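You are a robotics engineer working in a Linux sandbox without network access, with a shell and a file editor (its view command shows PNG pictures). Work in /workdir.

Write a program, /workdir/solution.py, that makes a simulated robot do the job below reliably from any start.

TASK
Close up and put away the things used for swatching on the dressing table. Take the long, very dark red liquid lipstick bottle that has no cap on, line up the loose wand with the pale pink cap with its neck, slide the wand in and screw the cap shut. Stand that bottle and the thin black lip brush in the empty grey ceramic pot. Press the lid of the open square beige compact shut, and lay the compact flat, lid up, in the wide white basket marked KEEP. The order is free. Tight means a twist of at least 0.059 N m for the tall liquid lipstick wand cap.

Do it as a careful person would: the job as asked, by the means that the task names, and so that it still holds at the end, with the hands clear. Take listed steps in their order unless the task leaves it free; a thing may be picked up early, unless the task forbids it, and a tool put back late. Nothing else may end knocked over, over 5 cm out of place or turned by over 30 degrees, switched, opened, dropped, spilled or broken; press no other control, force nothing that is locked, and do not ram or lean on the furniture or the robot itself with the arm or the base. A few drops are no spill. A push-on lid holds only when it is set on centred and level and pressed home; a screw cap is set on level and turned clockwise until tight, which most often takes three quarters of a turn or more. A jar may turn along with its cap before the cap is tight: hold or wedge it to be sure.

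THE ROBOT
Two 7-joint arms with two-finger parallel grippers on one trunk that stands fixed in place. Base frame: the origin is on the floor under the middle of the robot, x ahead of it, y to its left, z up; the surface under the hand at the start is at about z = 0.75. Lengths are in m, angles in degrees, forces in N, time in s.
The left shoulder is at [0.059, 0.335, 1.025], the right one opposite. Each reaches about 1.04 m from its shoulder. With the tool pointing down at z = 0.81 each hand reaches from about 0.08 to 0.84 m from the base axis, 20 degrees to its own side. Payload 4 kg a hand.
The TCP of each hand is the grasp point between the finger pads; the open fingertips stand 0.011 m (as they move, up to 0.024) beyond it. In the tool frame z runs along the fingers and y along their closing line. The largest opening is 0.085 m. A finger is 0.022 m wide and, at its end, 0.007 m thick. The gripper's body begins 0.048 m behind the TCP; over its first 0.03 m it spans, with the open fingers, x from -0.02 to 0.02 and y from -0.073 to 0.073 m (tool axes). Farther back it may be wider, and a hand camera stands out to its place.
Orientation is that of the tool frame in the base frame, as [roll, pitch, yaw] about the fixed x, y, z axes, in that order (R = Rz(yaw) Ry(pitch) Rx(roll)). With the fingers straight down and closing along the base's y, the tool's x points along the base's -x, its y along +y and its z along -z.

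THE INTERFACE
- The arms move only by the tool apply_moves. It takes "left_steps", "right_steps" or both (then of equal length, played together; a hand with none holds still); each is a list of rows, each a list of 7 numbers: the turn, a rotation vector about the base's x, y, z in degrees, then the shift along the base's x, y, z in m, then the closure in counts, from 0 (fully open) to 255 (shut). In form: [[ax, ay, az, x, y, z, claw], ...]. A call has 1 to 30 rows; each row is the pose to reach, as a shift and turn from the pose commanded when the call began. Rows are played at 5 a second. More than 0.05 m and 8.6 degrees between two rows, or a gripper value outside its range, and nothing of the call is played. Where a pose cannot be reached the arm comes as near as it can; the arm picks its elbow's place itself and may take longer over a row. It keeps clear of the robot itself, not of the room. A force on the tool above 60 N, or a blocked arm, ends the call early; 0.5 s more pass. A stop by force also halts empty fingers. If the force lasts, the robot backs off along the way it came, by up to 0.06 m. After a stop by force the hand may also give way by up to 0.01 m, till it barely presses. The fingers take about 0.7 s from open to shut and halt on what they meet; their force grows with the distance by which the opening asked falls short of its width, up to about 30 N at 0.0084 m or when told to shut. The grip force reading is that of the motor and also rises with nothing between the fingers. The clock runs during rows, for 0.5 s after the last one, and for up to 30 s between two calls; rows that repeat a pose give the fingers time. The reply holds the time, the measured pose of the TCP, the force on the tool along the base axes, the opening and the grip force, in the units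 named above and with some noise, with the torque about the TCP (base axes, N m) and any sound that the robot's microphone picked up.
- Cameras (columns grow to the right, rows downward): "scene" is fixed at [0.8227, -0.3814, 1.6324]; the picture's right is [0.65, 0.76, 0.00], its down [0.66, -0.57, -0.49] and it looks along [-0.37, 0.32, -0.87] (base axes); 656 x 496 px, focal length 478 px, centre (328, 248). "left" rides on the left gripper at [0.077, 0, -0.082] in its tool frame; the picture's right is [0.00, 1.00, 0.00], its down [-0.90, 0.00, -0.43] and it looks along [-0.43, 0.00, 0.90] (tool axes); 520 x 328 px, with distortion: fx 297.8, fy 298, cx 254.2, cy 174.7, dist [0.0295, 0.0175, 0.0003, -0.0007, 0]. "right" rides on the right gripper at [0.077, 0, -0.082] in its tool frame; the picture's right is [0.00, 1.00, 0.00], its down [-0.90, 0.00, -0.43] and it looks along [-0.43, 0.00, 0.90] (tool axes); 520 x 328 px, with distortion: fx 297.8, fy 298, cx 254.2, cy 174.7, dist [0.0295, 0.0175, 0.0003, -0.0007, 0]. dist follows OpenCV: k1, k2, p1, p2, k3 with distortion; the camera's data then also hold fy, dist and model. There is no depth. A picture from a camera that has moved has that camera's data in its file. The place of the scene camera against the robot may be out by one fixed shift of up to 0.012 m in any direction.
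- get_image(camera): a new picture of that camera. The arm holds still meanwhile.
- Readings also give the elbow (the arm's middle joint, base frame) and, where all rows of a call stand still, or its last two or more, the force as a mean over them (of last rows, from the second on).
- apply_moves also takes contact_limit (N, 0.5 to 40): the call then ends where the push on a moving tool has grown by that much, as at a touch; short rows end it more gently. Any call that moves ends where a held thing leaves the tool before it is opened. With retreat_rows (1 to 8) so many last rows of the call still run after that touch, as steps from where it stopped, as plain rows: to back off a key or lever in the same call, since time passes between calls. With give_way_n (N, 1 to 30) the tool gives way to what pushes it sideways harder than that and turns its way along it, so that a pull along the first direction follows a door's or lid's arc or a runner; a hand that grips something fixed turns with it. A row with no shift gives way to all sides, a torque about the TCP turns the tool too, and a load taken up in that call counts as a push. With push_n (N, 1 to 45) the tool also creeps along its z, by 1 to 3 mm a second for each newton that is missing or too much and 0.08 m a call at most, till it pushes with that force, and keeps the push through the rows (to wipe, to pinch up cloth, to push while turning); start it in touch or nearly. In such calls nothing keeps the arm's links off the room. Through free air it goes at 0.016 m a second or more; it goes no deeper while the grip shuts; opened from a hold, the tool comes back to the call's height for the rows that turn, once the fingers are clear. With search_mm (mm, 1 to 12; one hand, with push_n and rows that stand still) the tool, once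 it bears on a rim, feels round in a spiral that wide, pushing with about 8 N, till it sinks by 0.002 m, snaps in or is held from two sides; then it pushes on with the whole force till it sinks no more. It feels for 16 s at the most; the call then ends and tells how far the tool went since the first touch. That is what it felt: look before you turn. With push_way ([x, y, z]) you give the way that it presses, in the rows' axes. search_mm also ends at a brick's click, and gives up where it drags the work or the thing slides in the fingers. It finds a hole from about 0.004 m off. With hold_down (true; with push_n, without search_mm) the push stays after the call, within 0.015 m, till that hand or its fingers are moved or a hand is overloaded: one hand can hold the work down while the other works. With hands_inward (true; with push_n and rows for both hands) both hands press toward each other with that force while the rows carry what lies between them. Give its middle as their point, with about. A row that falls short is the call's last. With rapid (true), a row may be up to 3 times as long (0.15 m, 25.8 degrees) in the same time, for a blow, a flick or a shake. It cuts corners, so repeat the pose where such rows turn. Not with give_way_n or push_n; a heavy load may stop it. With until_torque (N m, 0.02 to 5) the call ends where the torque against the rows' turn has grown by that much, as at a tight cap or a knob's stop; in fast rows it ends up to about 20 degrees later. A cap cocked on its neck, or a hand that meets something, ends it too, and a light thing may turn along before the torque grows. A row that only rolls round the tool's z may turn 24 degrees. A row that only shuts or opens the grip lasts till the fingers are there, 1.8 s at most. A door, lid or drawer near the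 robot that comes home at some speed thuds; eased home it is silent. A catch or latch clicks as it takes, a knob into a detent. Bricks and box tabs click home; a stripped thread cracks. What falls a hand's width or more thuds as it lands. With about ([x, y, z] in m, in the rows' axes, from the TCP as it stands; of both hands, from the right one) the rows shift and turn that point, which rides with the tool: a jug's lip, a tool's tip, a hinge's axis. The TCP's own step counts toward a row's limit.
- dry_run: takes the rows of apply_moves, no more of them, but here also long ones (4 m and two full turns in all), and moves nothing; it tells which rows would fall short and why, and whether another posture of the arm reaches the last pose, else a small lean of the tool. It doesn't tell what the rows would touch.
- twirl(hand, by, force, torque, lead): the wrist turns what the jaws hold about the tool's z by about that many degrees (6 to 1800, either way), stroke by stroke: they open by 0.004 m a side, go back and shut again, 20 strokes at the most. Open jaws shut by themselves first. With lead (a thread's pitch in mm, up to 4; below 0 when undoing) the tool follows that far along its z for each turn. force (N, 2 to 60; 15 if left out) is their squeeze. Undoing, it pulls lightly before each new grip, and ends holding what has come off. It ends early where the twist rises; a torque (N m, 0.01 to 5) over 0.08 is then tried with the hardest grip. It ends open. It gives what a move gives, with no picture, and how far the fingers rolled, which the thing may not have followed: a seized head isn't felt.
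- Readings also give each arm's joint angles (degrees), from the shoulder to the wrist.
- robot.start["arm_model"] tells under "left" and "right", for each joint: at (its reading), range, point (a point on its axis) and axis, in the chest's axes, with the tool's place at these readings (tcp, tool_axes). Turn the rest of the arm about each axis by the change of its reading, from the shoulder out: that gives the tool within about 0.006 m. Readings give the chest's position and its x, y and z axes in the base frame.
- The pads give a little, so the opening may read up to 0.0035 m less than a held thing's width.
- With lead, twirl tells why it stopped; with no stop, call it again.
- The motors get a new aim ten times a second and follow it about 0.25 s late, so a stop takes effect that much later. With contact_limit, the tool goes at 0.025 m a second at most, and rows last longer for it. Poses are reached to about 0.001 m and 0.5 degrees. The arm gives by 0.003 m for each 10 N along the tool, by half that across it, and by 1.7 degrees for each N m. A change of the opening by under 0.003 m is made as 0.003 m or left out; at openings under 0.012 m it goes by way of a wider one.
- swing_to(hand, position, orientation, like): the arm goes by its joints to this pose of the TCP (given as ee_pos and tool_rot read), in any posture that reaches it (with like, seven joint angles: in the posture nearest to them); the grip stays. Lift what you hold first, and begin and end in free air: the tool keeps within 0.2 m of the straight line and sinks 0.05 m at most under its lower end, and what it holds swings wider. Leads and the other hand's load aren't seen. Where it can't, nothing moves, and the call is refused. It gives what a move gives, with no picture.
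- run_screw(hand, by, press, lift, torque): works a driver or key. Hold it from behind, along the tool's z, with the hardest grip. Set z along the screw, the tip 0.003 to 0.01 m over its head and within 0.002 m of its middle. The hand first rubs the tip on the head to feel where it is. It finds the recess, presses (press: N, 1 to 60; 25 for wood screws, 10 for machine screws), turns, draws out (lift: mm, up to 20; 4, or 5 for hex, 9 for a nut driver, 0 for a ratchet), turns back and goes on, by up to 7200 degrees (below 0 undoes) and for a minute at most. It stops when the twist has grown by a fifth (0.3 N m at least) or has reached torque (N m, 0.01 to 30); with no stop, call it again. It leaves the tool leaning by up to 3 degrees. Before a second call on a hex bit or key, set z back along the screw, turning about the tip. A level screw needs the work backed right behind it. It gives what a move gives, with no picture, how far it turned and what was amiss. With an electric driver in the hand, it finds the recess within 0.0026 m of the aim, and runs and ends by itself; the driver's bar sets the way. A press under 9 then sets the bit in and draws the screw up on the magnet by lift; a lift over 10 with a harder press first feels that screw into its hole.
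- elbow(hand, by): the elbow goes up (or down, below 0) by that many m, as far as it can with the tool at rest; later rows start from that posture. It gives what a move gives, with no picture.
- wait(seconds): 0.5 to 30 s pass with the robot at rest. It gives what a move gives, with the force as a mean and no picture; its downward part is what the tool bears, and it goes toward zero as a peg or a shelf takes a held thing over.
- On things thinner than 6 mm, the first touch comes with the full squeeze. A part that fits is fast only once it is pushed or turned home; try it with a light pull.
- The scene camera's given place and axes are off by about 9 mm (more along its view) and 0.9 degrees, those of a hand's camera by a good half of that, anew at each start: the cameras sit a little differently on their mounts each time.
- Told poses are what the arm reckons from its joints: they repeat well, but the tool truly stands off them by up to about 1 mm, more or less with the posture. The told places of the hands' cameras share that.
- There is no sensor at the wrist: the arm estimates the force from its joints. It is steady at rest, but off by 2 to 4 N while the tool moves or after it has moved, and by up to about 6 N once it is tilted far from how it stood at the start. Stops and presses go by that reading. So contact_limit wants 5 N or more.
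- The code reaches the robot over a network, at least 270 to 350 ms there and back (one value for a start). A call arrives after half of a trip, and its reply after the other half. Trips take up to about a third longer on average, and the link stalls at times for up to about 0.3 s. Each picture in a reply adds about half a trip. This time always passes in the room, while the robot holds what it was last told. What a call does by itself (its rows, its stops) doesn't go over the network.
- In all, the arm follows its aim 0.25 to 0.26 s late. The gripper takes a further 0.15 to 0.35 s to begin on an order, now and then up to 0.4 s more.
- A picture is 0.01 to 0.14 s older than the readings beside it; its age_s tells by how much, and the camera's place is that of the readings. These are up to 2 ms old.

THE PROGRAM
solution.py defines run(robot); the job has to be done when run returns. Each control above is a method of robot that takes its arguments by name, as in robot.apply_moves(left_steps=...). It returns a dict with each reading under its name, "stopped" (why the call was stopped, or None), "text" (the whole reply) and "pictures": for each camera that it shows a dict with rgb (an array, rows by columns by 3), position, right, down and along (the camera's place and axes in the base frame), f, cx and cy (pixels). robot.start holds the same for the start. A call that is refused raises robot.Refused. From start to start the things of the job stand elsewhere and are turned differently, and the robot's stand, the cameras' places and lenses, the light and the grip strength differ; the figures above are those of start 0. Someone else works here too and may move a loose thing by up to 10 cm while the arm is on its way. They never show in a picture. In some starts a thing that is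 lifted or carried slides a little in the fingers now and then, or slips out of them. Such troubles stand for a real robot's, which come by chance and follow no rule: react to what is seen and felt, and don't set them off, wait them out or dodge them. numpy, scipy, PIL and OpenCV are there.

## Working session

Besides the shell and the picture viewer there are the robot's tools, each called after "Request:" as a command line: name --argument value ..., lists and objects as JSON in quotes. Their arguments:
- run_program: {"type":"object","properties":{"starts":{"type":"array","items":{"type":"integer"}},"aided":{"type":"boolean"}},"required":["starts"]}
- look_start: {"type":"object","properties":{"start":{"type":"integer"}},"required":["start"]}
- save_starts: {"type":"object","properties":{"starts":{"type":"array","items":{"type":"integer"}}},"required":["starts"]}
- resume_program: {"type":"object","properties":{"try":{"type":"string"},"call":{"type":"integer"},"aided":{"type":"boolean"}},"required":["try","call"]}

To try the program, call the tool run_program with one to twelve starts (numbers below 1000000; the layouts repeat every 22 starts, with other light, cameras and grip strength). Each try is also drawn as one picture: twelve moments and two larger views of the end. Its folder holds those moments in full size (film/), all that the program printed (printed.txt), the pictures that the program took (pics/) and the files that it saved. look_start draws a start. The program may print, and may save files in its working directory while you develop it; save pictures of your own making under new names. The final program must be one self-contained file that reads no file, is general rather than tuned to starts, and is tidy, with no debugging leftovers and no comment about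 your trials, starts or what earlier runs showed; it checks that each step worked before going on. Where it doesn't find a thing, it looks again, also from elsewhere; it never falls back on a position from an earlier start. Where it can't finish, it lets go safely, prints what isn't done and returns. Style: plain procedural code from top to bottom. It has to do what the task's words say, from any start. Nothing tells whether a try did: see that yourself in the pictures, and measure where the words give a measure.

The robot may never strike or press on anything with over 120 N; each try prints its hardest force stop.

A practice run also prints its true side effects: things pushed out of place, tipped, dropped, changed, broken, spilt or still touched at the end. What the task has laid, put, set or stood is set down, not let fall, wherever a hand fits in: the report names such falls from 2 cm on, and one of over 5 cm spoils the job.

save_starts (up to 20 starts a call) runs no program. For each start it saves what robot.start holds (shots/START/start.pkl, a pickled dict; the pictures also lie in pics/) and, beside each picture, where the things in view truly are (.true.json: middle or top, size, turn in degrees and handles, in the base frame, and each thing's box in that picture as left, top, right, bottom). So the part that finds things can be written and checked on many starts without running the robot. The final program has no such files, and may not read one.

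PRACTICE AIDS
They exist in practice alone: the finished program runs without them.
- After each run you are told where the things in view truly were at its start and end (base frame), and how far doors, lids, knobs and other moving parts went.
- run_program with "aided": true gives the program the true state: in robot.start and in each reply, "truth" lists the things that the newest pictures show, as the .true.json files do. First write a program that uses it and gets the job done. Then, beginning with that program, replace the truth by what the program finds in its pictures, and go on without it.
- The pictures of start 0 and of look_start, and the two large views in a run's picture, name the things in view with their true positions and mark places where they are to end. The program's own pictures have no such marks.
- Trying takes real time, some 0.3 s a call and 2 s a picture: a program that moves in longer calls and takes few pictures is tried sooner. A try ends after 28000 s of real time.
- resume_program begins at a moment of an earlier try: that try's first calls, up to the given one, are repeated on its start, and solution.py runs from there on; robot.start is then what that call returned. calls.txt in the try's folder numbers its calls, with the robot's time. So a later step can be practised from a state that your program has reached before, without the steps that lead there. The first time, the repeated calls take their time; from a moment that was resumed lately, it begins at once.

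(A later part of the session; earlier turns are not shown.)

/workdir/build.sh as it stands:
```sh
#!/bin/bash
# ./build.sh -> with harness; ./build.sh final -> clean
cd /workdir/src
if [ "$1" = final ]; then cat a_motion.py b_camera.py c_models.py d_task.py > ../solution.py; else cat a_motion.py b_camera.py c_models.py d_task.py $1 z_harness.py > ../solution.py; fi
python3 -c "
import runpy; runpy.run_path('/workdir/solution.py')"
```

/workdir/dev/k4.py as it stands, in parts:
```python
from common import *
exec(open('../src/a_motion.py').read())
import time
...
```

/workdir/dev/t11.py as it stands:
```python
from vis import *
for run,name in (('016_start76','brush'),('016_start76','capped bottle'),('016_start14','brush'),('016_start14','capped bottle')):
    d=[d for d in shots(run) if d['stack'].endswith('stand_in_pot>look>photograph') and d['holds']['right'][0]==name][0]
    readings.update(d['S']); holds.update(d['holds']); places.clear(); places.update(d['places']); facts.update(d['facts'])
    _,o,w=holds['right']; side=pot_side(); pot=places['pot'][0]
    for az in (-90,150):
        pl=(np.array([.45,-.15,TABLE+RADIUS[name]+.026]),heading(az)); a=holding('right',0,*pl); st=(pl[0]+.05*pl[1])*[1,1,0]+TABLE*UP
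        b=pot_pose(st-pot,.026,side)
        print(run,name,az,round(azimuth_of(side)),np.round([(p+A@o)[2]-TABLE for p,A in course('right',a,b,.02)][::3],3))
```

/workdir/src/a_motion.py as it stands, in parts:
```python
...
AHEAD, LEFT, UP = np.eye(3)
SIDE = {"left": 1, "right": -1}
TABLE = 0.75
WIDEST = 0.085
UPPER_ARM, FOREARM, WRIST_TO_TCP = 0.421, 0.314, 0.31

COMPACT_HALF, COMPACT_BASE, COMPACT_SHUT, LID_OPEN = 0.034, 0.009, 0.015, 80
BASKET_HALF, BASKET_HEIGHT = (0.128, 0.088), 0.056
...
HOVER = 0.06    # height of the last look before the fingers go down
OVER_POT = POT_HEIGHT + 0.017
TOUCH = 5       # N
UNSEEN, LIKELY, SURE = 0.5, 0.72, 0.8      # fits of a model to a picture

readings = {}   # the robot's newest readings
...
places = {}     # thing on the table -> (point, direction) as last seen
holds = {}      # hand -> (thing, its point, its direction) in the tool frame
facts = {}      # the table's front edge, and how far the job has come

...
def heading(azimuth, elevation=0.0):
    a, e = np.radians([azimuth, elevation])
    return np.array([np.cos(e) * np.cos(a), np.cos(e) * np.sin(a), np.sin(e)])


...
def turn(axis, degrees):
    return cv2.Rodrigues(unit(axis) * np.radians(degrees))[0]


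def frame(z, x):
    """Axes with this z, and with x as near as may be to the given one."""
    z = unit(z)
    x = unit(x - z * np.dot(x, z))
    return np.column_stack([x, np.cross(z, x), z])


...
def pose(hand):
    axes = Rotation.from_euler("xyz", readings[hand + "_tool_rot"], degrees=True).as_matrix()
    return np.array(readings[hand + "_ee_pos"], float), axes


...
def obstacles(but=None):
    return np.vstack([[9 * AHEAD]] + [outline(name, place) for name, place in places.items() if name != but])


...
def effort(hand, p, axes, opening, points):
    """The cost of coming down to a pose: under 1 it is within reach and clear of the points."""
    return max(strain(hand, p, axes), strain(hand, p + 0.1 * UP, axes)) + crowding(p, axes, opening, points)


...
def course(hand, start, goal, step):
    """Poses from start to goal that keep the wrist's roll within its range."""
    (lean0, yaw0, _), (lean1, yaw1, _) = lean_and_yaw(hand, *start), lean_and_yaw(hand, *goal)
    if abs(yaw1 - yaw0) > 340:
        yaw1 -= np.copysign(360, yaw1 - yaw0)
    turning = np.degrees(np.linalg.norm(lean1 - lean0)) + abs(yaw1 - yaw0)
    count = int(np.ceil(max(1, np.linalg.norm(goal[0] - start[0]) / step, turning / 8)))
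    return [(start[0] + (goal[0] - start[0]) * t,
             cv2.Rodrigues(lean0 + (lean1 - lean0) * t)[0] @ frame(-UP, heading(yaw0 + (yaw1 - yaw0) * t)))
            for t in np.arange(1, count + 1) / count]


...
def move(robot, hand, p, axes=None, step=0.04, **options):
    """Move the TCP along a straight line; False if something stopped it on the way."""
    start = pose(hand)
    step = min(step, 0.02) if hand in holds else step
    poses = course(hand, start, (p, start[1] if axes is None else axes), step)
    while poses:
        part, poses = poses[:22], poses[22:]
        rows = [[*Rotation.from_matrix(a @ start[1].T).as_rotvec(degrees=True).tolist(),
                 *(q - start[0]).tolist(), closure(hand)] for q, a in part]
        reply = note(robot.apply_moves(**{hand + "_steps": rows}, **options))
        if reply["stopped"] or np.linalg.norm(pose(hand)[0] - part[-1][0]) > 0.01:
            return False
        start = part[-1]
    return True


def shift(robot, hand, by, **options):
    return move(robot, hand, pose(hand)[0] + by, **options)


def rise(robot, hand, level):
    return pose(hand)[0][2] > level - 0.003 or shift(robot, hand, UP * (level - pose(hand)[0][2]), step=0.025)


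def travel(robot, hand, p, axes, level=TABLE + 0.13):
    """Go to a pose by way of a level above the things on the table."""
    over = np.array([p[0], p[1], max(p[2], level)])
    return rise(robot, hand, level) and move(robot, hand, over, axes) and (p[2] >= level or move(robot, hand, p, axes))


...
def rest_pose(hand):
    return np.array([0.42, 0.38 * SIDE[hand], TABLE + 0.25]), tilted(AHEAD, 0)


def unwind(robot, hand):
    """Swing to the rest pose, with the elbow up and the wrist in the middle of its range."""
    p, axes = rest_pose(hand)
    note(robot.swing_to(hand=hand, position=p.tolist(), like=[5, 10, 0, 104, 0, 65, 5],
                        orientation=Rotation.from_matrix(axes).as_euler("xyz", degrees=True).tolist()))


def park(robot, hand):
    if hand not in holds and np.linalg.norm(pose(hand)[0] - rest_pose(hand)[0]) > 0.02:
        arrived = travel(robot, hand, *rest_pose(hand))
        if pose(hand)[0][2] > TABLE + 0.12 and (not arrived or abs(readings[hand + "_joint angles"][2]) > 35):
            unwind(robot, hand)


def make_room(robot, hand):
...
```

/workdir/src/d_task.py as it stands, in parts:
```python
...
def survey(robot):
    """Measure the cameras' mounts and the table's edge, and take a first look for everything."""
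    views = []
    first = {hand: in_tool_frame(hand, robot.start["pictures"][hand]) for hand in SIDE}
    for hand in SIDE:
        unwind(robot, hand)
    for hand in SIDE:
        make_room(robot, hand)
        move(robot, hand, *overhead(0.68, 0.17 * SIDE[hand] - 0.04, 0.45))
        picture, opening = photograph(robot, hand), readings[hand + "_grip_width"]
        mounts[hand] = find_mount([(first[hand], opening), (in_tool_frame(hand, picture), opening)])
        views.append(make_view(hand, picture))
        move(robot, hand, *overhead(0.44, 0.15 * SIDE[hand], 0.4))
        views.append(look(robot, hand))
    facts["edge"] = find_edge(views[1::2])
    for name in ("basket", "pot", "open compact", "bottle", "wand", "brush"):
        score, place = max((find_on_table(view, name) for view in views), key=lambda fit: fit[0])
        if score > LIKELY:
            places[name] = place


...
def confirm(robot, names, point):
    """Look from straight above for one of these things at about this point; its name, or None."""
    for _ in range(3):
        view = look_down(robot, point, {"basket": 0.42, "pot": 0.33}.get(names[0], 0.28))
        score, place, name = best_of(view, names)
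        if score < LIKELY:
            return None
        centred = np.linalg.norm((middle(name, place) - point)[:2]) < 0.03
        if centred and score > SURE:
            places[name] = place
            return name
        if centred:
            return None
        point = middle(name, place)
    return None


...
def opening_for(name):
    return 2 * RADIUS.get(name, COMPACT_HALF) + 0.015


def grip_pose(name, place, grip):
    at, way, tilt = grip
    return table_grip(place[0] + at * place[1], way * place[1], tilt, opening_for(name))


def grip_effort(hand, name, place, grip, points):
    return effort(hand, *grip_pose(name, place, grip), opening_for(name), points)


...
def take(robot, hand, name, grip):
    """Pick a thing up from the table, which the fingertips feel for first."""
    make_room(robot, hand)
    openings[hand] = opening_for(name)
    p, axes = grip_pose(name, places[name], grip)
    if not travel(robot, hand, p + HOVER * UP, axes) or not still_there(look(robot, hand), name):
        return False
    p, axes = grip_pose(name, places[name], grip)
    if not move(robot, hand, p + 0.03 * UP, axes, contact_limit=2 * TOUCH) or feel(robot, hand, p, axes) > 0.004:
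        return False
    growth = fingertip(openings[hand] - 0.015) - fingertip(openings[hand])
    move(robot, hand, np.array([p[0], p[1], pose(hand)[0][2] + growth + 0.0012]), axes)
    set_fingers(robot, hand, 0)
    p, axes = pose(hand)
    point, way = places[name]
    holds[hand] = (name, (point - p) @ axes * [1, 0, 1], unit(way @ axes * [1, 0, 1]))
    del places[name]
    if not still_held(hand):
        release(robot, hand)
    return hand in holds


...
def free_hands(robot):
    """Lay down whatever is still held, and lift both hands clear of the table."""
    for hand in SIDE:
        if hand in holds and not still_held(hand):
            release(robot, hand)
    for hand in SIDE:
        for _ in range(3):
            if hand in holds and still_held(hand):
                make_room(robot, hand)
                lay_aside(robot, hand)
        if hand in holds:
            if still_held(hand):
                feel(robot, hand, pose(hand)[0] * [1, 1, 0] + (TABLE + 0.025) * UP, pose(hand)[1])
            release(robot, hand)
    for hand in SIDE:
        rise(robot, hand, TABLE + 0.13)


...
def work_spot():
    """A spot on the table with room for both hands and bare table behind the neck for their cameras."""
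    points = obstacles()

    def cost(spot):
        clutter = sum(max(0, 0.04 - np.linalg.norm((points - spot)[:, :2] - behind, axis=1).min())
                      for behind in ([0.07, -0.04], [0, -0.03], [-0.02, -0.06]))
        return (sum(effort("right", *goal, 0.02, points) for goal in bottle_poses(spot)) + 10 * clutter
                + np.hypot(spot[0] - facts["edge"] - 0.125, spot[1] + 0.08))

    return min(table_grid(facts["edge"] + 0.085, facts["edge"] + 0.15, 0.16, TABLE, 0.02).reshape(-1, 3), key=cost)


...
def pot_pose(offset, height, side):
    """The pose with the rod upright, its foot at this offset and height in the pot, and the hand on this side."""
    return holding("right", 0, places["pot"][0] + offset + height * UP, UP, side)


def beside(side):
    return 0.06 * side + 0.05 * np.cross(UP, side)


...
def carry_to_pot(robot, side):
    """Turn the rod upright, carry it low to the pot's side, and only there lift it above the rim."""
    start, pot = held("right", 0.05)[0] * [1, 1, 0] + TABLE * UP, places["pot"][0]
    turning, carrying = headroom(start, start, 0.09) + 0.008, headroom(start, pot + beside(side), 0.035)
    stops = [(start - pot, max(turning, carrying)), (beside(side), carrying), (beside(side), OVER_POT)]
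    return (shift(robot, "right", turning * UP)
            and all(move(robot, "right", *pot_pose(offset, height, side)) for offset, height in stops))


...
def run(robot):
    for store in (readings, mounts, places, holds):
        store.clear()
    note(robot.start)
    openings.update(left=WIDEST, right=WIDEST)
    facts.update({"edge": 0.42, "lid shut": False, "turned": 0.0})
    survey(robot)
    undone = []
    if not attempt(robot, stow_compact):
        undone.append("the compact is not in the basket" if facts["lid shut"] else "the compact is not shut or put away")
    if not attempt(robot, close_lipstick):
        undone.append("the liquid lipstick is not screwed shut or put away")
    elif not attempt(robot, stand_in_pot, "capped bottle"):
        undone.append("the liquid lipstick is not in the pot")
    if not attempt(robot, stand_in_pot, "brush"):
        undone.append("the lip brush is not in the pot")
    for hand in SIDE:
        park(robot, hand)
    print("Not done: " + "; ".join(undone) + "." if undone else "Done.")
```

```bash
cd /workdir && python3 - <<'E'
def sub(p,*pairs):
    s=open(p).read()
    for a,b in pairs:
        assert s.count(a)==1,(p,a,s.count(a))
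        s=s.replace(a,b)
    open(p,'w').write(s)
sub('src/a_motion.py',
('''    """Poses from start to goal that keep the wrist's roll within its range."""''',
 '''    """Poses from start to goal that keep the wrist's roll in range, and a held thing's foot on a straight line."""'''),
('''    return [(start[0] + (goal[0] - start[0]) * t,
             cv2.Rodrigues(lean0 + (lean1 - lean0) * t)[0] @ frame(-UP, heading(yaw0 + (yaw1 - yaw0) * t)))
            for t in np.arange(1, count + 1) / count]
''','''    foot, poses = holds[hand][1] if hand in holds else np.zeros(3), []
    for t in np.arange(1, count + 1) / count:
        axes = cv2.Rodrigues(lean0 + (lean1 - lean0) * t)[0] @ frame(-UP, heading(yaw0 + (yaw1 - yaw0) * t))
        poses.append(((1 - t) * (start[0] + start[1] @ foot) + t * (goal[0] + goal[1] @ foot) - axes @ foot, axes))
    return poses
'''),
('''    """Move the TCP along a straight line; False if something stopped it on the way."""''',
 '''    """Move straight to a pose; False if something stopped the hand on the way."""'''),
('''    if hand not in holds and np.linalg.norm(pose(hand)[0] - rest_pose(hand)[0]) > 0.02:
        arrived = travel(robot, hand, *rest_pose(hand))
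        if pose(hand)[0][2] > TABLE + 0.12 and (not arrived or abs(readings[hand + "_joint angles"][2]) > 35):
            unwind(robot, hand)
''','''    if hand not in holds and np.linalg.norm(pose(hand)[0] - rest_pose(hand)[0]) > 0.02:
        arrived = travel(robot, hand, *rest_pose(hand))
        twisted = abs(np.subtract(readings[hand + "_joint angles"], REST_POSTURE)).max() > 35
        if pose(hand)[0][2] > TABLE + 0.12 and (twisted or not arrived):
            unwind(robot, hand)
'''),
('like=[5, 10, 0, 104, 0, 65, 5],','like=REST_POSTURE,'),
('UPPER_ARM, FOREARM, WRIST_TO_TCP = 0.421, 0.314, 0.31\n','UPPER_ARM, FOREARM, WRIST_TO_TCP = 0.421, 0.314, 0.31\nREST_POSTURE = [0, 10, 0, 104, 0, 65, 5]\n'),
('UNSEEN, LIKELY, SURE = 0.5, 0.72, 0.8 ','UNSEEN, LIKELY, SURE = 0.5, 0.72, 0.83'),
('''facts = {}  ''','''takes = []      # the poses at which a hand has set out to take something
facts = {}  '''),
)
sub('src/d_task.py',
('''        if centred and score > SURE:
''','''        if centred and (score > SURE or name in ("basket", "pot")):
'''),
('''    return effort(hand, *grip_pose(name, place, grip), opening_for(name), points)
''','''    """The cost of taking a thing so; it grows with each earlier try of the same grip at the same place."""
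    p, axes = grip_pose(name, place, grip)
    repeats = sum(np.linalg.norm(p - q) < 0.02 and np.trace(axes.T @ other) > 2.98 for q, other in takes)
    return effort(hand, p, axes, opening_for(name), points) + 0.15 * repeats ** 2
'''),
('''    p, axes = grip_pose(name, places[name], grip)
    if not travel(robot, hand, p + HOVER''','''    p, axes = grip_pose(name, places[name], grip)
    takes.append((p, axes))
    if not travel(robot, hand, p + HOVER'''),
('''    """Lay down whatever is still held, and lift both hands clear of the table."""''','''    """Lay down whatever is still held, and bring both hands to rest."""'''),
('''    for hand in SIDE:
        rise(robot, hand, TABLE + 0.13)
''','''    for hand in SIDE:
        park(robot, hand)
'''),
('''    stops = [(start - pot, max(turning, carrying)), (beside(side), carrying), (beside(side), OVER_POT)]
    return (shift(robot, "right", turning * UP)
            and all(move(robot, "right", *pot_pose(offset, height, side)) for offset, height in stops))
''','''    points = obstacles()
    upright = min((pot_pose(start - pot, max(turning, carrying), turn(UP, -yaw) @ side) for yaw in range(0, 100, 10)),
                  key=lambda goal: effort("right", *goal, 0.02, points))
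    stops = [upright, pot_pose(beside(side), carrying, side), pot_pose(beside(side), OVER_POT, side)]
    return shift(robot, "right", turning * UP) and all(move(robot, "right", *stop) for stop in stops)
'''),
('(readings, mounts, places, holds)','(readings, mounts, places, holds, takes, facts)'),
('''    for hand in SIDE:
        park(robot, hand)
    print(''','''    print('''),
)
E
./build.sh; cd dev; python3 t11.py
```

```text
016_start76 brush -90 150 [0.029 0.029 0.028 0.028 0.027 0.026]
016_start76 brush 150 150 [0.029 0.029 0.028 0.028 0.028 0.027 0.027 0.026]
016_start76 capped bottle -90 150 [0.034 0.033 0.031 0.03  0.028 0.027]
016_start76 capped bottle 150 150 [0.034 0.033 0.032 0.031 0.03  0.029 0.028 0.027]
016_start14 brush -90 150 [0.029 0.029 0.028 0.028 0.027 0.026]
016_start14 brush 150 150 [0.029 0.029 0.028 0.028 0.028 0.027 0.027 0.026]
016_start14 capped bottle -90 150 [0.034 0.033 0.031 0.03  0.028 0.027]
016_start14 capped bottle 150 150 [0.034 0.033 0.032 0.031 0.03  0.029 0.028 0.027]
```

Request:
run_program --starts '[74,75,78,79,81,82,83,85,86,68]' --aided true

```text
start 74: the program ran to its end; ended at 526 s after 228 calls; force stops 0; side effects: none; picture: runs/017_start74/film.png
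truly, at the start (base frame, m): lip brush middle [0.353, -0.18, 0.753], turned -90.0 degrees; brush pot top [0.7, -0.098, 0.754], turned -92.0 degrees; tall liquid lipstick middle [0.384, 0.15, 0.758], turned -90.0 degrees; blush compact lid middle [0.478, -0.177, 0.793], turned to 80.0 degrees (shut 0.0, open 135.0); blush compact middle [0.474, -0.208, 0.754], turned -7.0 degrees; keep basket top [0.601, 0.103, 0.752], turned 112.0 degrees; cooler door middle [0.737, -0.315, 0.88], turned to 0.0 degrees (shut 0.0, open 115.0); brush pot middle [0.7, -0.098, 0.792], turned -92.0 degrees; keep basket middle [0.601, 0.103, 0.778], turned 112.0 degrees; tall liquid lipstick wand cap middle [0.435, 0.29, 0.758], turned -90.0 degrees; desk calendar middle [0.82, -0.155, 0.785], turned -90.0 degrees; cosmetics cooler middle [0.855, -0.315, 0.875], turned -90.0 degrees; parcel scale tare button middle [0.779, -0.03, 0.769], slid to -0.0 (shut 0.0, open 0.002)
truly, at the end (base frame, m): lip brush middle [0.676, -0.099, 0.828], turned 77.0 degrees; brush pot top [0.7, -0.098, 0.754], turned -92.0 degrees; tall liquid lipstick middle [0.704, -0.097, 0.8], turned 118.0 degrees; blush compact lid middle [0.6, 0.102, 0.764], turned to -0.0 degrees (shut 0.0, open 135.0); blush compact middle [0.6, 0.102, 0.757], turned -68.0 degrees; keep basket top [0.601, 0.103, 0.752], turned 112.0 degrees; cooler door middle [0.737, -0.315, 0.88], turned to 0.0 degrees (shut 0.0, open 115.0); keep basket middle [0.601, 0.103, 0.778], turned 112.0 degrees; tall liquid lipstick wand cap middle [0.704, -0.097, 0.813], turned 0.0 degrees
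truly, parts that move: blush compact lid turns from 0 (shut) to 135 (open) degrees: 80 at the start, -0 to 80 on the way, -0 at the end; cooler door turns from 0 (shut) to 115 (open) degrees: 0 at the start, 0 to 0 on the way, 0 at the end; parcel scale tare button slides from 0 (shut) to 2 (open) mm: -0 at the start, -0 to -0 on the way, -0 at the end
Done.

start 75: the program ran to its end; ended at 534 s after 233 calls; force stops 0; side effects: none; picture: runs/017_start75/film.png
truly, at the start (base frame, m): lip brush middle [0.353, -0.23, 0.753], turned -90.0 degrees; brush pot top [0.598, -0.114, 0.754], turned -7.0 degrees; tall liquid lipstick middle [0.384, 0.1, 0.758], turned -90.0 degrees; blush compact lid middle [0.369, -0.034, 0.793], turned to 80.0 degrees (shut 0.0, open 135.0); blush compact middle [0.341, -0.02, 0.754], turned -117.0 degrees; keep basket top [0.648, 0.1, 0.752], turned -90.0 degrees; tall liquid lipstick wand cap middle [0.435, 0.24, 0.758], turned -90.0 degrees; brush pot middle [0.598, -0.114, 0.792], turned -7.0 degrees; cooler door middle [0.737, -0.365, 0.88], turned to 0.0 degrees (shut 0.0, open 115.0); round liquid lipstick wand cap middle [0.61, 0.382, 0.758], turned -139.0 degrees; round liquid lipstick middle [0.596, 0.399, 0.758], turned -139.0 degrees; keep basket middle [0.648, 0.1, 0.778], turned -90.0 degrees; lipstick carton flap middle [0.609, 0.498, 0.832], turned to -0.0 degrees (shut 0.0, open 170.0); lipstick carton flap middle [0.636, 0.5, 0.832], turned to -0.0 degrees (shut 0.0, open 170.0); lipstick carton middle [0.609, 0.498, 0.792], turned -86.0 degrees; clear-topped lipstick cap middle [0.6, 0.52, 0.803], turned -86.0 degrees
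truly, at the end (base frame, m): lip brush middle [0.597, -0.101, 0.817], turned 143.0 degrees; tall liquid lipstick middle [0.606, -0.113, 0.8], turned 63.0 degrees; blush compact lid middle [0.643, 0.096, 0.764], turned to -0.0 degrees (shut 0.0, open 135.0); blush compact middle [0.643, 0.096, 0.757], turned -90.0 degrees; keep basket top [0.649, 0.1, 0.752], turned -90.0 degrees; cooler door middle [0.737, -0.365, 0.88], turned to 0.0 degrees (shut 0.0, open 115.0); tall liquid lipstick wand cap middle [0.606, -0.113, 0.813], turned -19.0 degrees; brush pot middle [0.598, -0.114, 0.792], turned -7.0 degrees; keep basket middle [0.649, 0.1, 0.778], turned -90.0 degrees
truly, parts that move: blush compact lid turns from 0 (shut) to 135 (open) degrees: 80 at the start, -0 to 80 on the way, -0 at the end; cooler door turns from 0 (shut) to 115 (open) degrees: 0 at the start, 0 to 0 on the way, 0 at the end; lipstick carton flap turns from 0 (shut) to 170 (open) degrees: -0 at the start, -0 to -0 on the way, -0 at the end; lipstick carton flap turns from 0 (shut) to 170 (open) degrees: -0 at the start, -0 to -0 on the way, -0 at the end; lipstick twist barrel turns from 0 (shut) to 360 (open) degrees: -0 at the start, -0 to -0 on the way, -0 at the end; lipstick twist barrel turns from 0 (shut) to 360 (open) degrees: -0 at the start, -0 to -0 on the way, -0 at the end; parcel scale tare button slides from 0 (shut) to 2 (open) mm: -0 at the start, -0 to -0 on the way, -0 at the end; make-up remover spray trigger turns from 0 (shut) to 20 (open) degrees: -0 at the start, -0 to -0 on the way, -0 at the end
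Done.

start 78: the program ran to its end; ended at 635 s after 285 calls; force stops 0; side effects: none; picture: runs/017_start78/film.png
truly, at the start (base frame, m): lip brush middle [0.353, -0.18, 0.753], turned -90.0 degrees; brush pot top [0.708, -0.121, 0.754], turned 70.0 degrees; tall liquid lipstick middle [0.384, 0.15, 0.758], turned -90.0 degrees; blush compact lid middle [0.435, -0.097, 0.793], turned to 80.0 degrees (shut 0.0, open 135.0); blush compact middle [0.458, -0.075, 0.754], turned 134.0 degrees; keep basket top [0.6, 0.115, 0.752], turned 7.0 degrees; tall liquid lipstick wand cap middle [0.435, 0.29, 0.758], turned -90.0 degrees; keep basket middle [0.6, 0.115, 0.778], turned 7.0 degrees; round liquid lipstick wand cap middle [0.61, 0.432, 0.758], turned -139.0 degrees; cooler door middle [0.737, -0.315, 0.88], turned to 0.0 degrees (shut 0.0, open 115.0); round liquid lipstick middle [0.596, 0.449, 0.758], turned -139.0 degrees; swatch tile middle [0.735, 0.343, 0.753], turned 0.0 degrees; brush pot middle [0.708, -0.121, 0.792], turned 70.0 degrees; lipstick carton middle [0.609, 0.548, 0.792], turned -86.0 degrees; lipstick carton middle [0.636, 0.55, 0.792], turned -86.0 degrees; clear-topped lipstick middle [0.6, 0.57, 0.766], turned -86.0 degrees
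truly, at the end (base frame, m): lip brush middle [0.711, -0.135, 0.818], turned 79.0 degrees; brush pot top [0.708, -0.121, 0.754], turned 70.0 degrees; tall liquid lipstick middle [0.717, -0.124, 0.8], turned 70.0 degrees; blush compact lid middle [0.6, 0.115, 0.764], turned to -0.0 degrees (shut 0.0, open 135.0); blush compact middle [0.6, 0.115, 0.757], turned -172.0 degrees; keep basket top [0.6, 0.115, 0.752], turned 7.0 degrees; cooler door middle [0.737, -0.315, 0.88], turned to 0.0 degrees (shut 0.0, open 115.0); keep basket middle [0.6, 0.115, 0.778], turned 7.0 degrees; tall liquid lipstick wand cap middle [0.717, -0.124, 0.813], turned -11.0 degrees; brush pot middle [0.708, -0.121, 0.792], turned 70.0 degrees
truly, parts that move: blush compact lid turns from 0 (shut) to 135 (open) degrees: 80 at the start, -0 to 80 on the way, -0 at the end; cooler door turns from 0 (shut) to 115 (open) degrees: 0 at the start, 0 to 0 on the way, 0 at the end; parcel scale tare button slides from 0 (shut) to 2 (open) mm: -0 at the start, -0 to -0 on the way, -0 at the end
Done.

start 79: the program ran to its end; ended at 492 s after 214 calls; force stops 0; side effects: none; picture: runs/017_start79/film.png
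truly, at the start (base frame, m): lip brush middle [0.403, -0.28, 0.753], turned -90.0 degrees; tall liquid lipstick middle [0.434, 0.05, 0.758], turned -90.0 degrees; blush compact lid middle [0.517, -0.075, 0.793], turned to 80.0 degrees (shut 0.0, open 135.0); blush compact middle [0.49, -0.059, 0.754], turned -121.0 degrees; keep basket top [0.651, 0.025, 0.752], turned 83.0 degrees; brush pot middle [0.621, -0.237, 0.792], turned -11.0 degrees; tall liquid lipstick wand cap middle [0.485, 0.19, 0.758], turned -90.0 degrees; cooler door middle [0.787, -0.415, 0.88], turned to 0.0 degrees (shut 0.0, open 115.0); keep basket middle [0.651, 0.025, 0.778], turned 83.0 degrees; round liquid lipstick wand cap middle [0.66, 0.332, 0.758], turned -139.0 degrees; round liquid lipstick middle [0.646, 0.349, 0.758], turned -139.0 degrees; lipstick carton flap middle [0.659, 0.448, 0.832], turned to -0.0 degrees (shut 0.0, open 170.0); lipstick carton flap middle [0.686, 0.45, 0.832], turned to -0.0 degrees (shut 0.0, open 170.0); lipstick carton middle [0.659, 0.448, 0.792], turned -86.0 degrees; clear-topped lipstick cap middle [0.65, 0.47, 0.803], turned -86.0 degrees; lipstick twist barrel middle [0.65, 0.47, 0.8], turned to -0.0 degrees (shut 0.0, open 360.0)
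truly, at the end (base frame, m): lip brush middle [0.626, -0.252, 0.818], turned 61.0 degrees; tall liquid lipstick middle [0.626, -0.237, 0.8], turned 61.0 degrees; blush compact lid middle [0.638, 0.066, 0.764], turned to -0.0 degrees (shut 0.0, open 135.0); blush compact middle [0.638, 0.066, 0.757], turned -97.0 degrees; keep basket top [0.651, 0.025, 0.752], turned 83.0 degrees; tall liquid lipstick wand cap middle [0.626, -0.237, 0.813], turned -31.0 degrees; lipstick carton flap middle [0.659, 0.448, 0.832], turned to -0.0 degrees (shut 0.0, open 170.0); clear-topped lipstick cap middle [0.65, 0.47, 0.803], turned -86.0 degrees; clear-topped lipstick cap middle [0.649, 0.489, 0.803], turned -86.0 degrees; lipstick carton middle [0.659, 0.448, 0.792], turned -86.0 degrees; brush pot middle [0.621, -0.237, 0.792], turned -11.0 degrees; round liquid lipstick middle [0.646, 0.349, 0.758], turned -139.0 degrees; lipstick carton middle [0.686, 0.45, 0.792], turned -86.0 degrees; round liquid lipstick wand cap middle [0.66, 0.332, 0.758], turned -139.0 degrees; give away basket middle [0.48, 0.65, 0.778], turned -90.0 degrees; lip stain basket middle [0.665, 0.55, 0.778], turned -86.0 degrees
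truly, parts that move: blush compact lid turns from 0 (shut) to 135 (open) degrees: 80 at the start, -0 to 80 on the way, -0 at the end; cooler door turns from 0 (shut) to 115 (open) degrees: 0 at the start, 0 to 0 on the way, 0 at the end; lipstick carton flap turns from 0 (shut) to 170 (open) degrees: -0 at the start, -0 to -0 on the way, -0 at the end; lipstick carton flap turns from 0 (shut) to 170 (open) degrees: -0 at the start, -0 to -0 on the way, -0 at the end; lipstick twist barrel turns from 0 (shut) to 360 (open) degrees: -0 at the start, -0 to -0 on the way, -0 at the end; lipstick carton flap turns from 0 (shut) to 170 (open) degrees: -0 at the start, -0 to -0 on the way, -0 at the end; parcel scale tare button slides from 0 (shut) to 2 (open) mm: -0 at the start, -0 to -0 on the way, -0 at the end
Done.

start 81: the program ran to its end; ended at 484 s after 226 calls; force stops 0; side effects: none; picture: runs/017_start81/film.png
truly, at the start (base frame, m): lip brush middle [0.403, -0.23, 0.753], turned -90.0 degrees; brush pot top [0.689, -0.232, 0.754], turned -140.0 degrees; tall liquid lipstick middle [0.434, 0.1, 0.758], turned -90.0 degrees; blush compact lid middle [0.461, 0.013, 0.793], turned to 80.0 degrees (shut 0.0, open 135.0); blush compact middle [0.479, -0.012, 0.754], turned 36.0 degrees; keep basket top [0.698, 0.1, 0.752], turned -90.0 degrees; tall liquid lipstick wand cap middle [0.485, 0.24, 0.758], turned -90.0 degrees; brush pot middle [0.689, -0.232, 0.792], turned -140.0 degrees; keep basket middle [0.698, 0.1, 0.778], turned -90.0 degrees; cooler door middle [0.787, -0.365, 0.88], turned to 0.0 degrees (shut 0.0, open 115.0); round liquid lipstick wand cap middle [0.66, 0.382, 0.758], turned -139.0 degrees;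 round liquid lipstick middle [0.646, 0.399, 0.758], turned -139.0 degrees; swatch tile middle [0.785, 0.293, 0.753], turned 0.0 degrees; lipstick carton flap middle [0.659, 0.498, 0.832], turned to -0.0 degrees (shut 0.0, open 170.0); lipstick carton flap middle [0.686, 0.5, 0.832], turned to -0.0 degrees (shut 0.0, open 170.0); lipstick carton middle [0.659, 0.498, 0.792], turned -86.0 degrees
truly, at the end (base frame, m): lip brush middle [0.669, -0.218, 0.827], turned 62.0 degrees; brush pot top [0.689, -0.232, 0.754], turned -140.0 degrees; tall liquid lipstick middle [0.695, -0.233, 0.8], turned 73.0 degrees; blush compact lid middle [0.68, 0.14, 0.764], turned to -0.0 degrees (shut 0.0, open 135.0); blush compact middle [0.68, 0.14, 0.757], turned 90.0 degrees; keep basket top [0.698, 0.1, 0.752], turned -90.0 degrees; tall liquid lipstick wand cap middle [0.695, -0.233, 0.813], turned -11.0 degrees; brush pot middle [0.689, -0.232, 0.792], turned -140.0 degrees; cooler door middle [0.787, -0.365, 0.88], turned to 0.0 degrees (shut 0.0, open 115.0); swatch tile middle [0.785, 0.293, 0.753], turned 0.0 degrees
truly, parts that move: blush compact lid turns from 0 (shut) to 135 (open) degrees: 80 at the start, -0 to 80 on the way, -0 at the end; cooler door turns from 0 (shut) to 115 (open) degrees: 0 at the start, 0 to 0 on the way, 0 at the end; lipstick carton flap turns from 0 (shut) to 170 (open) degrees: -0 at the start, -0 to -0 on the way, -0 at the end; lipstick carton flap turns from 0 (shut) to 170 (open) degrees: -0 at the start, -0 to -0 on the way, -0 at the end; parcel scale tare button slides from 0 (shut) to 2 (open) mm: -0 at the start, -0 to -0 on the way, -0 at the end
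Done.

start 82: the program ran to its end; ended at 468 s after 212 calls; force stops 0; side effects: none; picture: runs/017_start82/film.png
truly, at the start (base frame, m): lip brush middle [0.353, -0.28, 0.753], turned -90.0 degrees; brush pot top [0.624, -0.283, 0.754], turned -102.0 degrees; tall liquid lipstick middle [0.384, 0.05, 0.758], turned -90.0 degrees; blush compact lid middle [0.588, -0.136, 0.793], turned to 80.0 degrees (shut 0.0, open 135.0); blush compact middle [0.557, -0.138, 0.754], turned -87.0 degrees; keep basket top [0.648, 0.05, 0.752], turned -90.0 degrees; brush pot middle [0.624, -0.283, 0.792], turned -102.0 degrees; cooler door middle [0.737, -0.415, 0.88], turned to 0.0 degrees (shut 0.0, open 115.0); tall liquid lipstick wand cap middle [0.435, 0.19, 0.758], turned -90.0 degrees; keep basket middle [0.648, 0.05, 0.778], turned -90.0 degrees; parcel scale tare button middle [0.779, -0.13, 0.769], slid to -0.0 (shut 0.0, open 0.002); desk calendar middle [0.82, -0.255, 0.785], turned -90.0 degrees; round liquid lipstick wand cap middle [0.61, 0.332, 0.758], turned -139.0 degrees; round liquid lipstick middle [0.595, 0.349, 0.758], turned -139.0 degrees
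truly, at the end (base frame, m): lip brush middle [0.62, -0.298, 0.818], turned 36.0 degrees; brush pot top [0.624, -0.283, 0.754], turned -102.0 degrees; tall liquid lipstick middle [0.626, -0.283, 0.8], turned 71.0 degrees; blush compact lid middle [0.63, 0.01, 0.764], turned to -0.0 degrees (shut 0.0, open 135.0); blush compact middle [0.63, 0.01, 0.757], turned 180.0 degrees; keep basket top [0.649, 0.051, 0.752], turned -90.0 degrees; lipstick carton flap middle [0.609, 0.448, 0.832], turned to -0.0 degrees (shut 0.0, open 170.0); tall liquid lipstick wand cap middle [0.626, -0.283, 0.813], turned -32.0 degrees; clear-topped lipstick cap middle [0.599, 0.47, 0.803], turned -86.0 degrees; lipstick carton flap middle [0.635, 0.45, 0.832], turned to -0.0 degrees (shut 0.0, open 170.0); clear-topped lipstick cap middle [0.599, 0.489, 0.803], turned -86.0 degrees; lipstick carton middle [0.609, 0.448, 0.792], turned -86.0 degrees; clear-topped lipstick cap middle [0.596, 0.511, 0.803], turned -86.0 degrees; round liquid lipstick middle [0.595, 0.349, 0.758], turned -139.0 degrees; clear-topped lipstick cap middle [0.62, 0.491, 0.803], turned -90.0 degrees; clear-topped lipstick cap middle [0.618, 0.509, 0.803], turned -91.0 degrees
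truly, parts that move: blush compact lid turns from 0 (shut) to 135 (open) degrees: 80 at the start, -0 to 80 on the way, -0 at the end; cooler door turns from 0 (shut) to 115 (open) degrees: 0 at the start, 0 to 0 on the way, 0 at the end; parcel scale tare button slides from 0 (shut) to 2 (open) mm: -0 at the start, -0 to -0 on the way, -0 at the end; lipstick carton flap turns from 0 (shut) to 170 (open) degrees: -0 at the start, -0 to -0 on the way, -0 at the end; lipstick carton flap turns from 0 (shut) to 170 (open) degrees: -0 at the start, -0 to -0 on the way, -0 at the end; lipstick carton flap turns from 0 (shut) to 170 (open) degrees: -0 at the start, -0 to -0 on the way, -0 at the end
Done.

start 83: the program ran to its end; ended at 489 s after 215 calls; force stops 0; side effects: none; picture: runs/017_start83/film.png
truly, at the start (base frame, m): lip brush middle [0.403, -0.28, 0.753], turned -90.0 degrees; brush pot top [0.647, -0.215, 0.754], turned -167.0 degrees; tall liquid lipstick middle [0.434, 0.05, 0.758], turned -90.0 degrees; blush compact lid middle [0.378, 0.023, 0.793], turned to 80.0 degrees (shut 0.0, open 135.0); blush compact middle [0.378, -0.008, 0.754], turned 0.0 degrees; keep basket top [0.654, 0.015, 0.752], turned -71.0 degrees; brush pot middle [0.647, -0.215, 0.792], turned -167.0 degrees; tall liquid lipstick wand cap middle [0.485, 0.19, 0.758], turned -90.0 degrees; keep basket middle [0.654, 0.015, 0.778], turned -71.0 degrees; round liquid lipstick wand cap middle [0.66, 0.332, 0.758], turned -139.0 degrees; round liquid lipstick middle [0.646, 0.349, 0.758], turned -139.0 degrees; cooler door middle [0.787, -0.415, 0.88], turned to 0.0 degrees (shut 0.0, open 115.0); lipstick carton flap middle [0.659, 0.448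, 0.832], turned to -0.0 degrees (shut 0.0, open 170.0); lipstick carton flap middle [0.686, 0.45, 0.832], turned to -0.0 degrees (shut 0.0, open 170.0); lipstick carton middle [0.659, 0.448, 0.792], turned -86.0 degrees; clear-topped lipstick cap middle [0.65, 0.47, 0.803], turned -86.0 degrees
truly, at the end (base frame, m): lip brush middle [0.652, -0.229, 0.818], turned 34.0 degrees; tall liquid lipstick middle [0.653, -0.214, 0.8], turned 54.0 degrees; blush compact lid middle [0.625, 0.052, 0.764], turned to -0.0 degrees (shut 0.0, open 135.0); blush compact middle [0.625, 0.052, 0.757], turned 109.0 degrees; keep basket top [0.654, 0.015, 0.752], turned -71.0 degrees; lipstick carton flap middle [0.659, 0.448, 0.832], turned to -0.0 degrees (shut 0.0, open 170.0); lipstick carton middle [0.659, 0.448, 0.792], turned -86.0 degrees; tall liquid lipstick wand cap middle [0.653, -0.214, 0.813], turned -58.0 degrees; round liquid lipstick middle [0.646, 0.349, 0.758], turned -139.0 degrees; lipstick carton middle [0.686, 0.45, 0.792], turned -86.0 degrees; brush pot middle [0.647, -0.215, 0.792], turned -167.0 degrees; give away basket middle [0.48, 0.65, 0.778], turned -90.0 degrees; round liquid lipstick wand cap middle [0.66, 0.332, 0.758], turned -139.0 degrees; lip stain basket middle [0.665, 0.55, 0.778], turned -86.0 degrees; cooler door middle [0.787, -0.415, 0.88], turned to 0.0 degrees (shut 0.0, open 115.0)
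truly, parts that move: blush compact lid turns from 0 (shut) to 135 (open) degrees: 80 at the start, -0 to 80 on the way, -0 at the end; cooler door turns from 0 (shut) to 115 (open) degrees: 0 at the start, 0 to 0 on the way, 0 at the end; lipstick carton flap turns from 0 (shut) to 170 (open) degrees: -0 at the start, -0 to -0 on the way, -0 at the end; lipstick carton flap turns from 0 (shut) to 170 (open) degrees: -0 at the start, -0 to -0 on the way, -0 at the end; lipstick twist barrel turns from 0 (shut) to 360 (open) degrees: -0 at the start, -0 to -0 on the way, -0 at the end; lipstick twist barrel turns from 0 (shut) to 360 (open) degrees: -0 at the start, -0 to -0 on the way, -0 at the end; lipstick carton flap turns from 0 (shut) to 170 (open) degrees: -0 at the start, -0 to -0 on the way, -0 at the end; parcel scale tare button slides from 0 (shut) to 2 (open) mm: -0 at the start, -0 to -0 on the way, -0 at the end
Done.

start 85: the program ran to its end; ended at 669 s after 294 calls; force stops 0; side effects: none; picture: runs/017_start85/film.png
truly, at the start (base frame, m): lip brush middle [0.403, -0.18, 0.753], turned -90.0 degrees; brush pot top [0.71, -0.157, 0.754], turned -65.0 degrees; tall liquid lipstick middle [0.434, 0.15, 0.758], turned -90.0 degrees; blush compact lid middle [0.432, 0.064, 0.793], turned to 80.0 degrees (shut 0.0, open 135.0); blush compact middle [0.401, 0.066, 0.754], turned -94.0 degrees; keep basket top [0.698, 0.15, 0.752], turned -90.0 degrees; tall liquid lipstick wand cap middle [0.485, 0.29, 0.758], turned -90.0 degrees; lipstick carton flap middle [0.659, 0.548, 0.832], turned to -0.0 degrees (shut 0.0, open 170.0); brush pot middle [0.71, -0.157, 0.792], turned -65.0 degrees; round liquid lipstick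 middle [0.646, 0.449, 0.758], turned -139.0 degrees; round liquid lipstick wand cap middle [0.66, 0.432, 0.758], turned -139.0 degrees; lipstick carton flap middle [0.686, 0.55, 0.832], turned to -0.0 degrees (shut 0.0, open 170.0); clear-topped lipstick cap middle [0.65, 0.57, 0.803], turned -86.0 degrees; lipstick carton middle [0.659, 0.548, 0.792], turned -86.0 degrees; lipstick twist barrel middle [0.65, 0.57, 0.8], turned to -0.0 degrees (shut 0.0, open 360.0); clear-topped lipstick cap middle [0.649, 0.589, 0.803], turned -86.0 degrees
truly, at the end (base frame, m): lip brush middle [0.69, -0.146, 0.826], turned 77.0 degrees; brush pot top [0.71, -0.157, 0.754], turned -65.0 degrees; tall liquid lipstick middle [0.722, -0.16, 0.8], turned 81.0 degrees; blush compact lid middle [0.673, 0.168, 0.764], turned to -0.0 degrees (shut 0.0, open 135.0); blush compact middle [0.673, 0.168, 0.757], turned -90.0 degrees; keep basket top [0.698, 0.15, 0.752], turned -90.0 degrees; round liquid lipstick middle [0.646, 0.449, 0.758], turned -139.0 degrees; lipstick carton flap middle [0.659, 0.548, 0.832], turned to -0.0 degrees (shut 0.0, open 170.0); round liquid lipstick wand cap middle [0.66, 0.432, 0.758], turned -139.0 degrees; clear-topped lipstick cap middle [0.65, 0.57, 0.803], turned -86.0 degrees; lipstick carton middle [0.659, 0.548, 0.792], turned -86.0 degrees; lipstick carton middle [0.686, 0.55, 0.792], turned -86.0 degrees; clear-topped lipstick middle [0.65, 0.57, 0.766], turned -86.0 degrees; clear-topped lipstick middle [0.649, 0.589, 0.766], turned -86.0 degrees; cooler door middle [0.787, -0.315, 0.88], turned to 0.0 degrees (shut 0.0, open 115.0); tall liquid lipstick wand cap middle [0.722, -0.16, 0.813], turned -21.0 degrees
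truly, parts that move: blush compact lid turns from 0 (shut) to 135 (open) degrees: 80 at the start, -0 to 80 on the way, -0 at the end; lipstick carton flap turns from 0 (shut) to 170 (open) degrees: -0 at the start, -0 to -0 on the way, -0 at the end; lipstick carton flap turns from 0 (shut) to 170 (open) degrees: -0 at the start, -0 to -0 on the way, -0 at the end; lipstick twist barrel turns from 0 (shut) to 360 (open) degrees: -0 at the start, -0 to -0 on the way, -0 at the end; cooler door turns from 0 (shut) to 115 (open) degrees: 0 at the start, 0 to 0 on the way, 0 at the end; lipstick twist barrel turns from 0 (shut) to 360 (open) degrees: -0 at the start, -0 to -0 on the way, -0 at the end; lipstick twist barrel turns from 0 (shut) to 360 (open) degrees: -0 at the start, -0 to -0 on the way, -0 at the end; parcel scale tare button slides from 0 (shut) to 2 (open) mm: -0 at the start, -0 to -0 on the way, -0 at the end
Done.

start 86: the program ran to its end; ended at 528 s after 241 calls; force stops 0; side effects: none; picture: runs/017_start86/film.png
truly, at the start (base frame, m): lip brush middle [0.403, -0.18, 0.753], turned -90.0 degrees; brush pot top [0.611, -0.177, 0.754], turned -124.0 degrees; tall liquid lipstick middle [0.434, 0.15, 0.758], turned -90.0 degrees; blush compact lid middle [0.426, -0.102, 0.793], turned to 80.0 degrees (shut 0.0, open 135.0); blush compact middle [0.449, -0.081, 0.754], turned 132.0 degrees; keep basket top [0.674, 0.05, 0.752], turned 99.0 degrees; tall liquid lipstick wand cap middle [0.485, 0.29, 0.758], turned -90.0 degrees; brush pot middle [0.611, -0.177, 0.792], turned -124.0 degrees; keep basket middle [0.674, 0.05, 0.778], turned 99.0 degrees; cooler door middle [0.787, -0.315, 0.88], turned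 to 0.0 degrees (shut 0.0, open 115.0); round liquid lipstick wand cap middle [0.66, 0.432, 0.758], turned -139.0 degrees; round liquid lipstick middle [0.646, 0.449, 0.758], turned -139.0 degrees; swatch tile middle [0.785, 0.343, 0.753], turned 0.0 degrees; lip mask pot middle [0.439, -0.23, 0.603], turned -90.0 degrees; lipstick carton flap middle [0.659, 0.548, 0.832], turned to -0.0 degrees (shut 0.0, open 170.0); right unit top drawer middle [0.605, -0.24, 0.612], slid to 0.0 (shut 0.0, open 0.4)
truly, at the end (base frame, m): lip brush middle [0.588, -0.168, 0.827], turned 38.0 degrees; brush pot top [0.611, -0.177, 0.754], turned -124.0 degrees; tall liquid lipstick middle [0.616, -0.18, 0.8], turned 64.0 degrees; blush compact lid middle [0.647, 0.085, 0.764], turned to -0.0 degrees (shut 0.0, open 135.0); blush compact middle [0.647, 0.085, 0.757], turned -171.0 degrees; keep basket top [0.674, 0.05, 0.752], turned 99.0 degrees; tall liquid lipstick wand cap middle [0.616, -0.18, 0.813], turned -8.0 degrees; round liquid lipstick middle [0.646, 0.449, 0.758], turned -139.0 degrees; lipstick carton flap middle [0.659, 0.548, 0.832], turned to -0.0 degrees (shut 0.0, open 170.0); brush pot middle [0.611, -0.177, 0.792], turned -124.0 degrees; round liquid lipstick wand cap middle [0.66, 0.432, 0.758], turned -139.0 degrees; clear-topped lipstick cap middle [0.65, 0.57, 0.803], turned -86.0 degrees; lipstick carton flap middle [0.686, 0.55, 0.832], turned to -0.0 degrees (shut 0.0, open 170.0); lipstick carton middle [0.659, 0.548, 0.792], turned -86.0 degrees; clear-topped lipstick cap middle [0.649, 0.589, 0.803], turned -86.0 degrees; clear-topped lipstick cap middle [0.646, 0.611, 0.803], turned -86.0 degrees
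truly, parts that move: blush compact lid turns from 0 (shut) to 135 (open) degrees: 80 at the start, -0 to 80 on the way, -0 at the end; cooler door turns from 0 (shut) to 115 (open) degrees: 0 at the start, 0 to 0 on the way, 0 at the end; lipstick carton flap turns from 0 (shut) to 170 (open) degrees: -0 at the start, -0 to -0 on the way, -0 at the end; right unit top drawer slides from 0 (shut) to 400 (open) mm: 0 at the start, 0 to 0 on the way, 0 at the end; lipstick carton flap turns from 0 (shut) to 170 (open) degrees: -0 at the start, -0 to -0 on the way, -0 at the end; lipstick carton flap turns from 0 (shut) to 170 (open) degrees: -0 at the start, -0 to -0 on the way, -0 at the end; parcel scale tare button slides from 0 (shut) to 2 (open) mm: -0 at the start, -0 to -0 on the way, -0 at the end; make-up remover spray trigger turns from 0 (shut) to 20 (open) degrees: -0 at the start, -0 to -0 on the way, -0 at the end
Done.

start 68: the program ran to its end; ended at 498 s after 229 calls; force stops 0; side effects: none; picture: runs/017_start68/film.png
truly, at the start (base frame, m): lip brush middle [0.453, -0.23, 0.753], turned -90.0 degrees; brush pot top [0.77, -0.283, 0.754], turned -164.0 degrees; tall liquid lipstick middle [0.484, 0.1, 0.758], turned -90.0 degrees; blush compact lid middle [0.565, -0.023, 0.793], turned to 80.0 degrees (shut 0.0, open 135.0); blush compact middle [0.566, -0.054, 0.754], turned 2.0 degrees; keep basket top [0.748, 0.1, 0.752], turned -90.0 degrees; tall liquid lipstick wand cap middle [0.535, 0.24, 0.758], turned -90.0 degrees; keep basket middle [0.748, 0.1, 0.778], turned -90.0 degrees
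truly, at the end (base frame, m): lip brush middle [0.748, -0.273, 0.828], turned 66.0 degrees; brush pot top [0.77, -0.283, 0.754], turned -164.0 degrees; tall liquid lipstick middle [0.776, -0.285, 0.8], turned 22.0 degrees; blush compact lid middle [0.766, 0.143, 0.764], turned to -0.0 degrees (shut 0.0, open 135.0); blush compact middle [0.766, 0.143, 0.757], turned 1.0 degrees; keep basket top [0.748, 0.1, 0.752], turned -90.0 degrees; tall liquid lipstick wand cap middle [0.776, -0.285, 0.813], turned -61.0 degrees; brush pot middle [0.77, -0.283, 0.792], turned -164.0 degrees; cooler door middle [0.837, -0.365, 0.88], turned to 0.0 degrees (shut 0.0, open 115.0)
truly, parts that move: blush compact lid turns from 0 (shut) to 135 (open) degrees: 80 at the start, -0 to 80 on the way, -0 at the end; lipstick carton flap turns from 0 (shut) to 170 (open) degrees: -0 at the start, -0 to -0 on the way, -0 at the end; lipstick carton flap turns from 0 (shut) to 170 (open) degrees: -0 at the start, -0 to -0 on the way, -0 at the end; cooler door turns from 0 (shut) to 115 (open) degrees: 0 at the start, 0 to 0 on the way, 0 at the end; parcel scale tare button slides from 0 (shut) to 2 (open) mm: -0 at the start, -0 to -0 on the way, -0 at the end
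Done.
```

```bash
cd /workdir && python3 dev/sum.py '017*'
```

```text
017_start68 t498 Done. | hw.84/1 hb.88/2 hw.95/1 hb.96/0 hcb.99/1 focb.98/5 out.03 in0.99 fob.97/3 out.03 in0.98 turned 524.0 
     ! 30:conf(basket 0.86) 151:STOP(the held thing left the t) 151:stand_in_pot 
017_start74 t526 Done. | hw.84/2 hb.82/1 hw.93/1 hb.88/0 hcb.00/1 focb.94/4 out.03 in0.98 fob.00/4 out.03 in0.98 turned 524.0 
     ! 76:near(bottle 0.04) 76:still_there 76:take 76:close_lipstick 
017_start75 t534 Done. | hw.90/2 hb.94/2 hw.96/1 hb.99/0 hcb.98/1 focb.99/7 out.03 in0.99 fob.00/5 out.03 in0.79 turned 524.0 
     ! 32:conf(basket 0.89) 35:near(compact 0.80) 40:STOP(the held thing left the t) 41:take 41:stow_compact 50:conf(basket 0.86) 
017_start78 t635 Done. | hw.89/2 hb.88/3 hw.97/1 hb.92/0 hcb.97/2 focb.93/5 out.03 in0.97 fob.98/3 out.03 in1.00 turned 523.0 
     ! 40:STOP(the held thing left the t) 40:lay 40:stow_compact 51:near(compact 0.12) 51:still_there 51:take 51:stow_compact 202:conf(pot 0.87) 234:STOP(the held thing left the t) 234:stand_in_pot 239:conf(pot 0.88) 
017_start79 t492 Done. | hw.83/2 hb.83/0 hw.92/1 hb.92/0 hcb.98/2 focb.96/3 out.03 in0.91 fob.00/3 out.03 in0.83 turned 524.0 
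     !  
017_start81 t484 Done. | hw.92/1 hb.92/2 hw.00/1 hb.96/1 hcb.99/1 focb.96/5 out.03 in0.99 fob.96/3 out.03 in0.90 turned 524.0 
     ! 36:take 36:stow_compact 184:conf(pot 0.88) 
017_start82 t468 Done. | hw.90/3 hb.87/2 hw.97/0 hb.94/1 hcb.97/2 focb.99/3 out.03 in0.98 fob.00/5 out.03 in0.96 turned 523.0 
     !  
017_start83 t489 Done. | hw.91/4 hb.91/5 hw.97/1 hb.95/0 hcb.96/2 focb.98/6 out.03 in1.00 fob.00/6 out.03 in0.76 in0.95 turned 524.0 
     ! 51:conf(basket 0.73) 171:conf(pot 0.88) 
017_start85 t669 Done. | hw.91/1 hb.93/5 hw.96/0 hb.98/0 hcb.98/1 focb.96/7 focb.97/8 focb.97/5 out.03 in1.00 fob.00/4 out.03 in0.77 in0.77 in0.72 in0.91 turned 523.0 
     ! 33:near(compact 0.73) 157:stand_in_pot 185:stand_in_pot 212:near(pot 0.66) 225:conf(pot 0.88) 271:stand_in_pot 274:conf(pot 0.86) 290:lay_ready 
017_start86 t528 Done. | hw.91/1 hb.92/2 hw.98/1 hb.94/0 hcb.97/1 focb.95/5 out.03 in0.99 fob.49/5 fob.99/3 out.03 in0.96 turned 524.0 
     ! 203:stand_in_pot 
```

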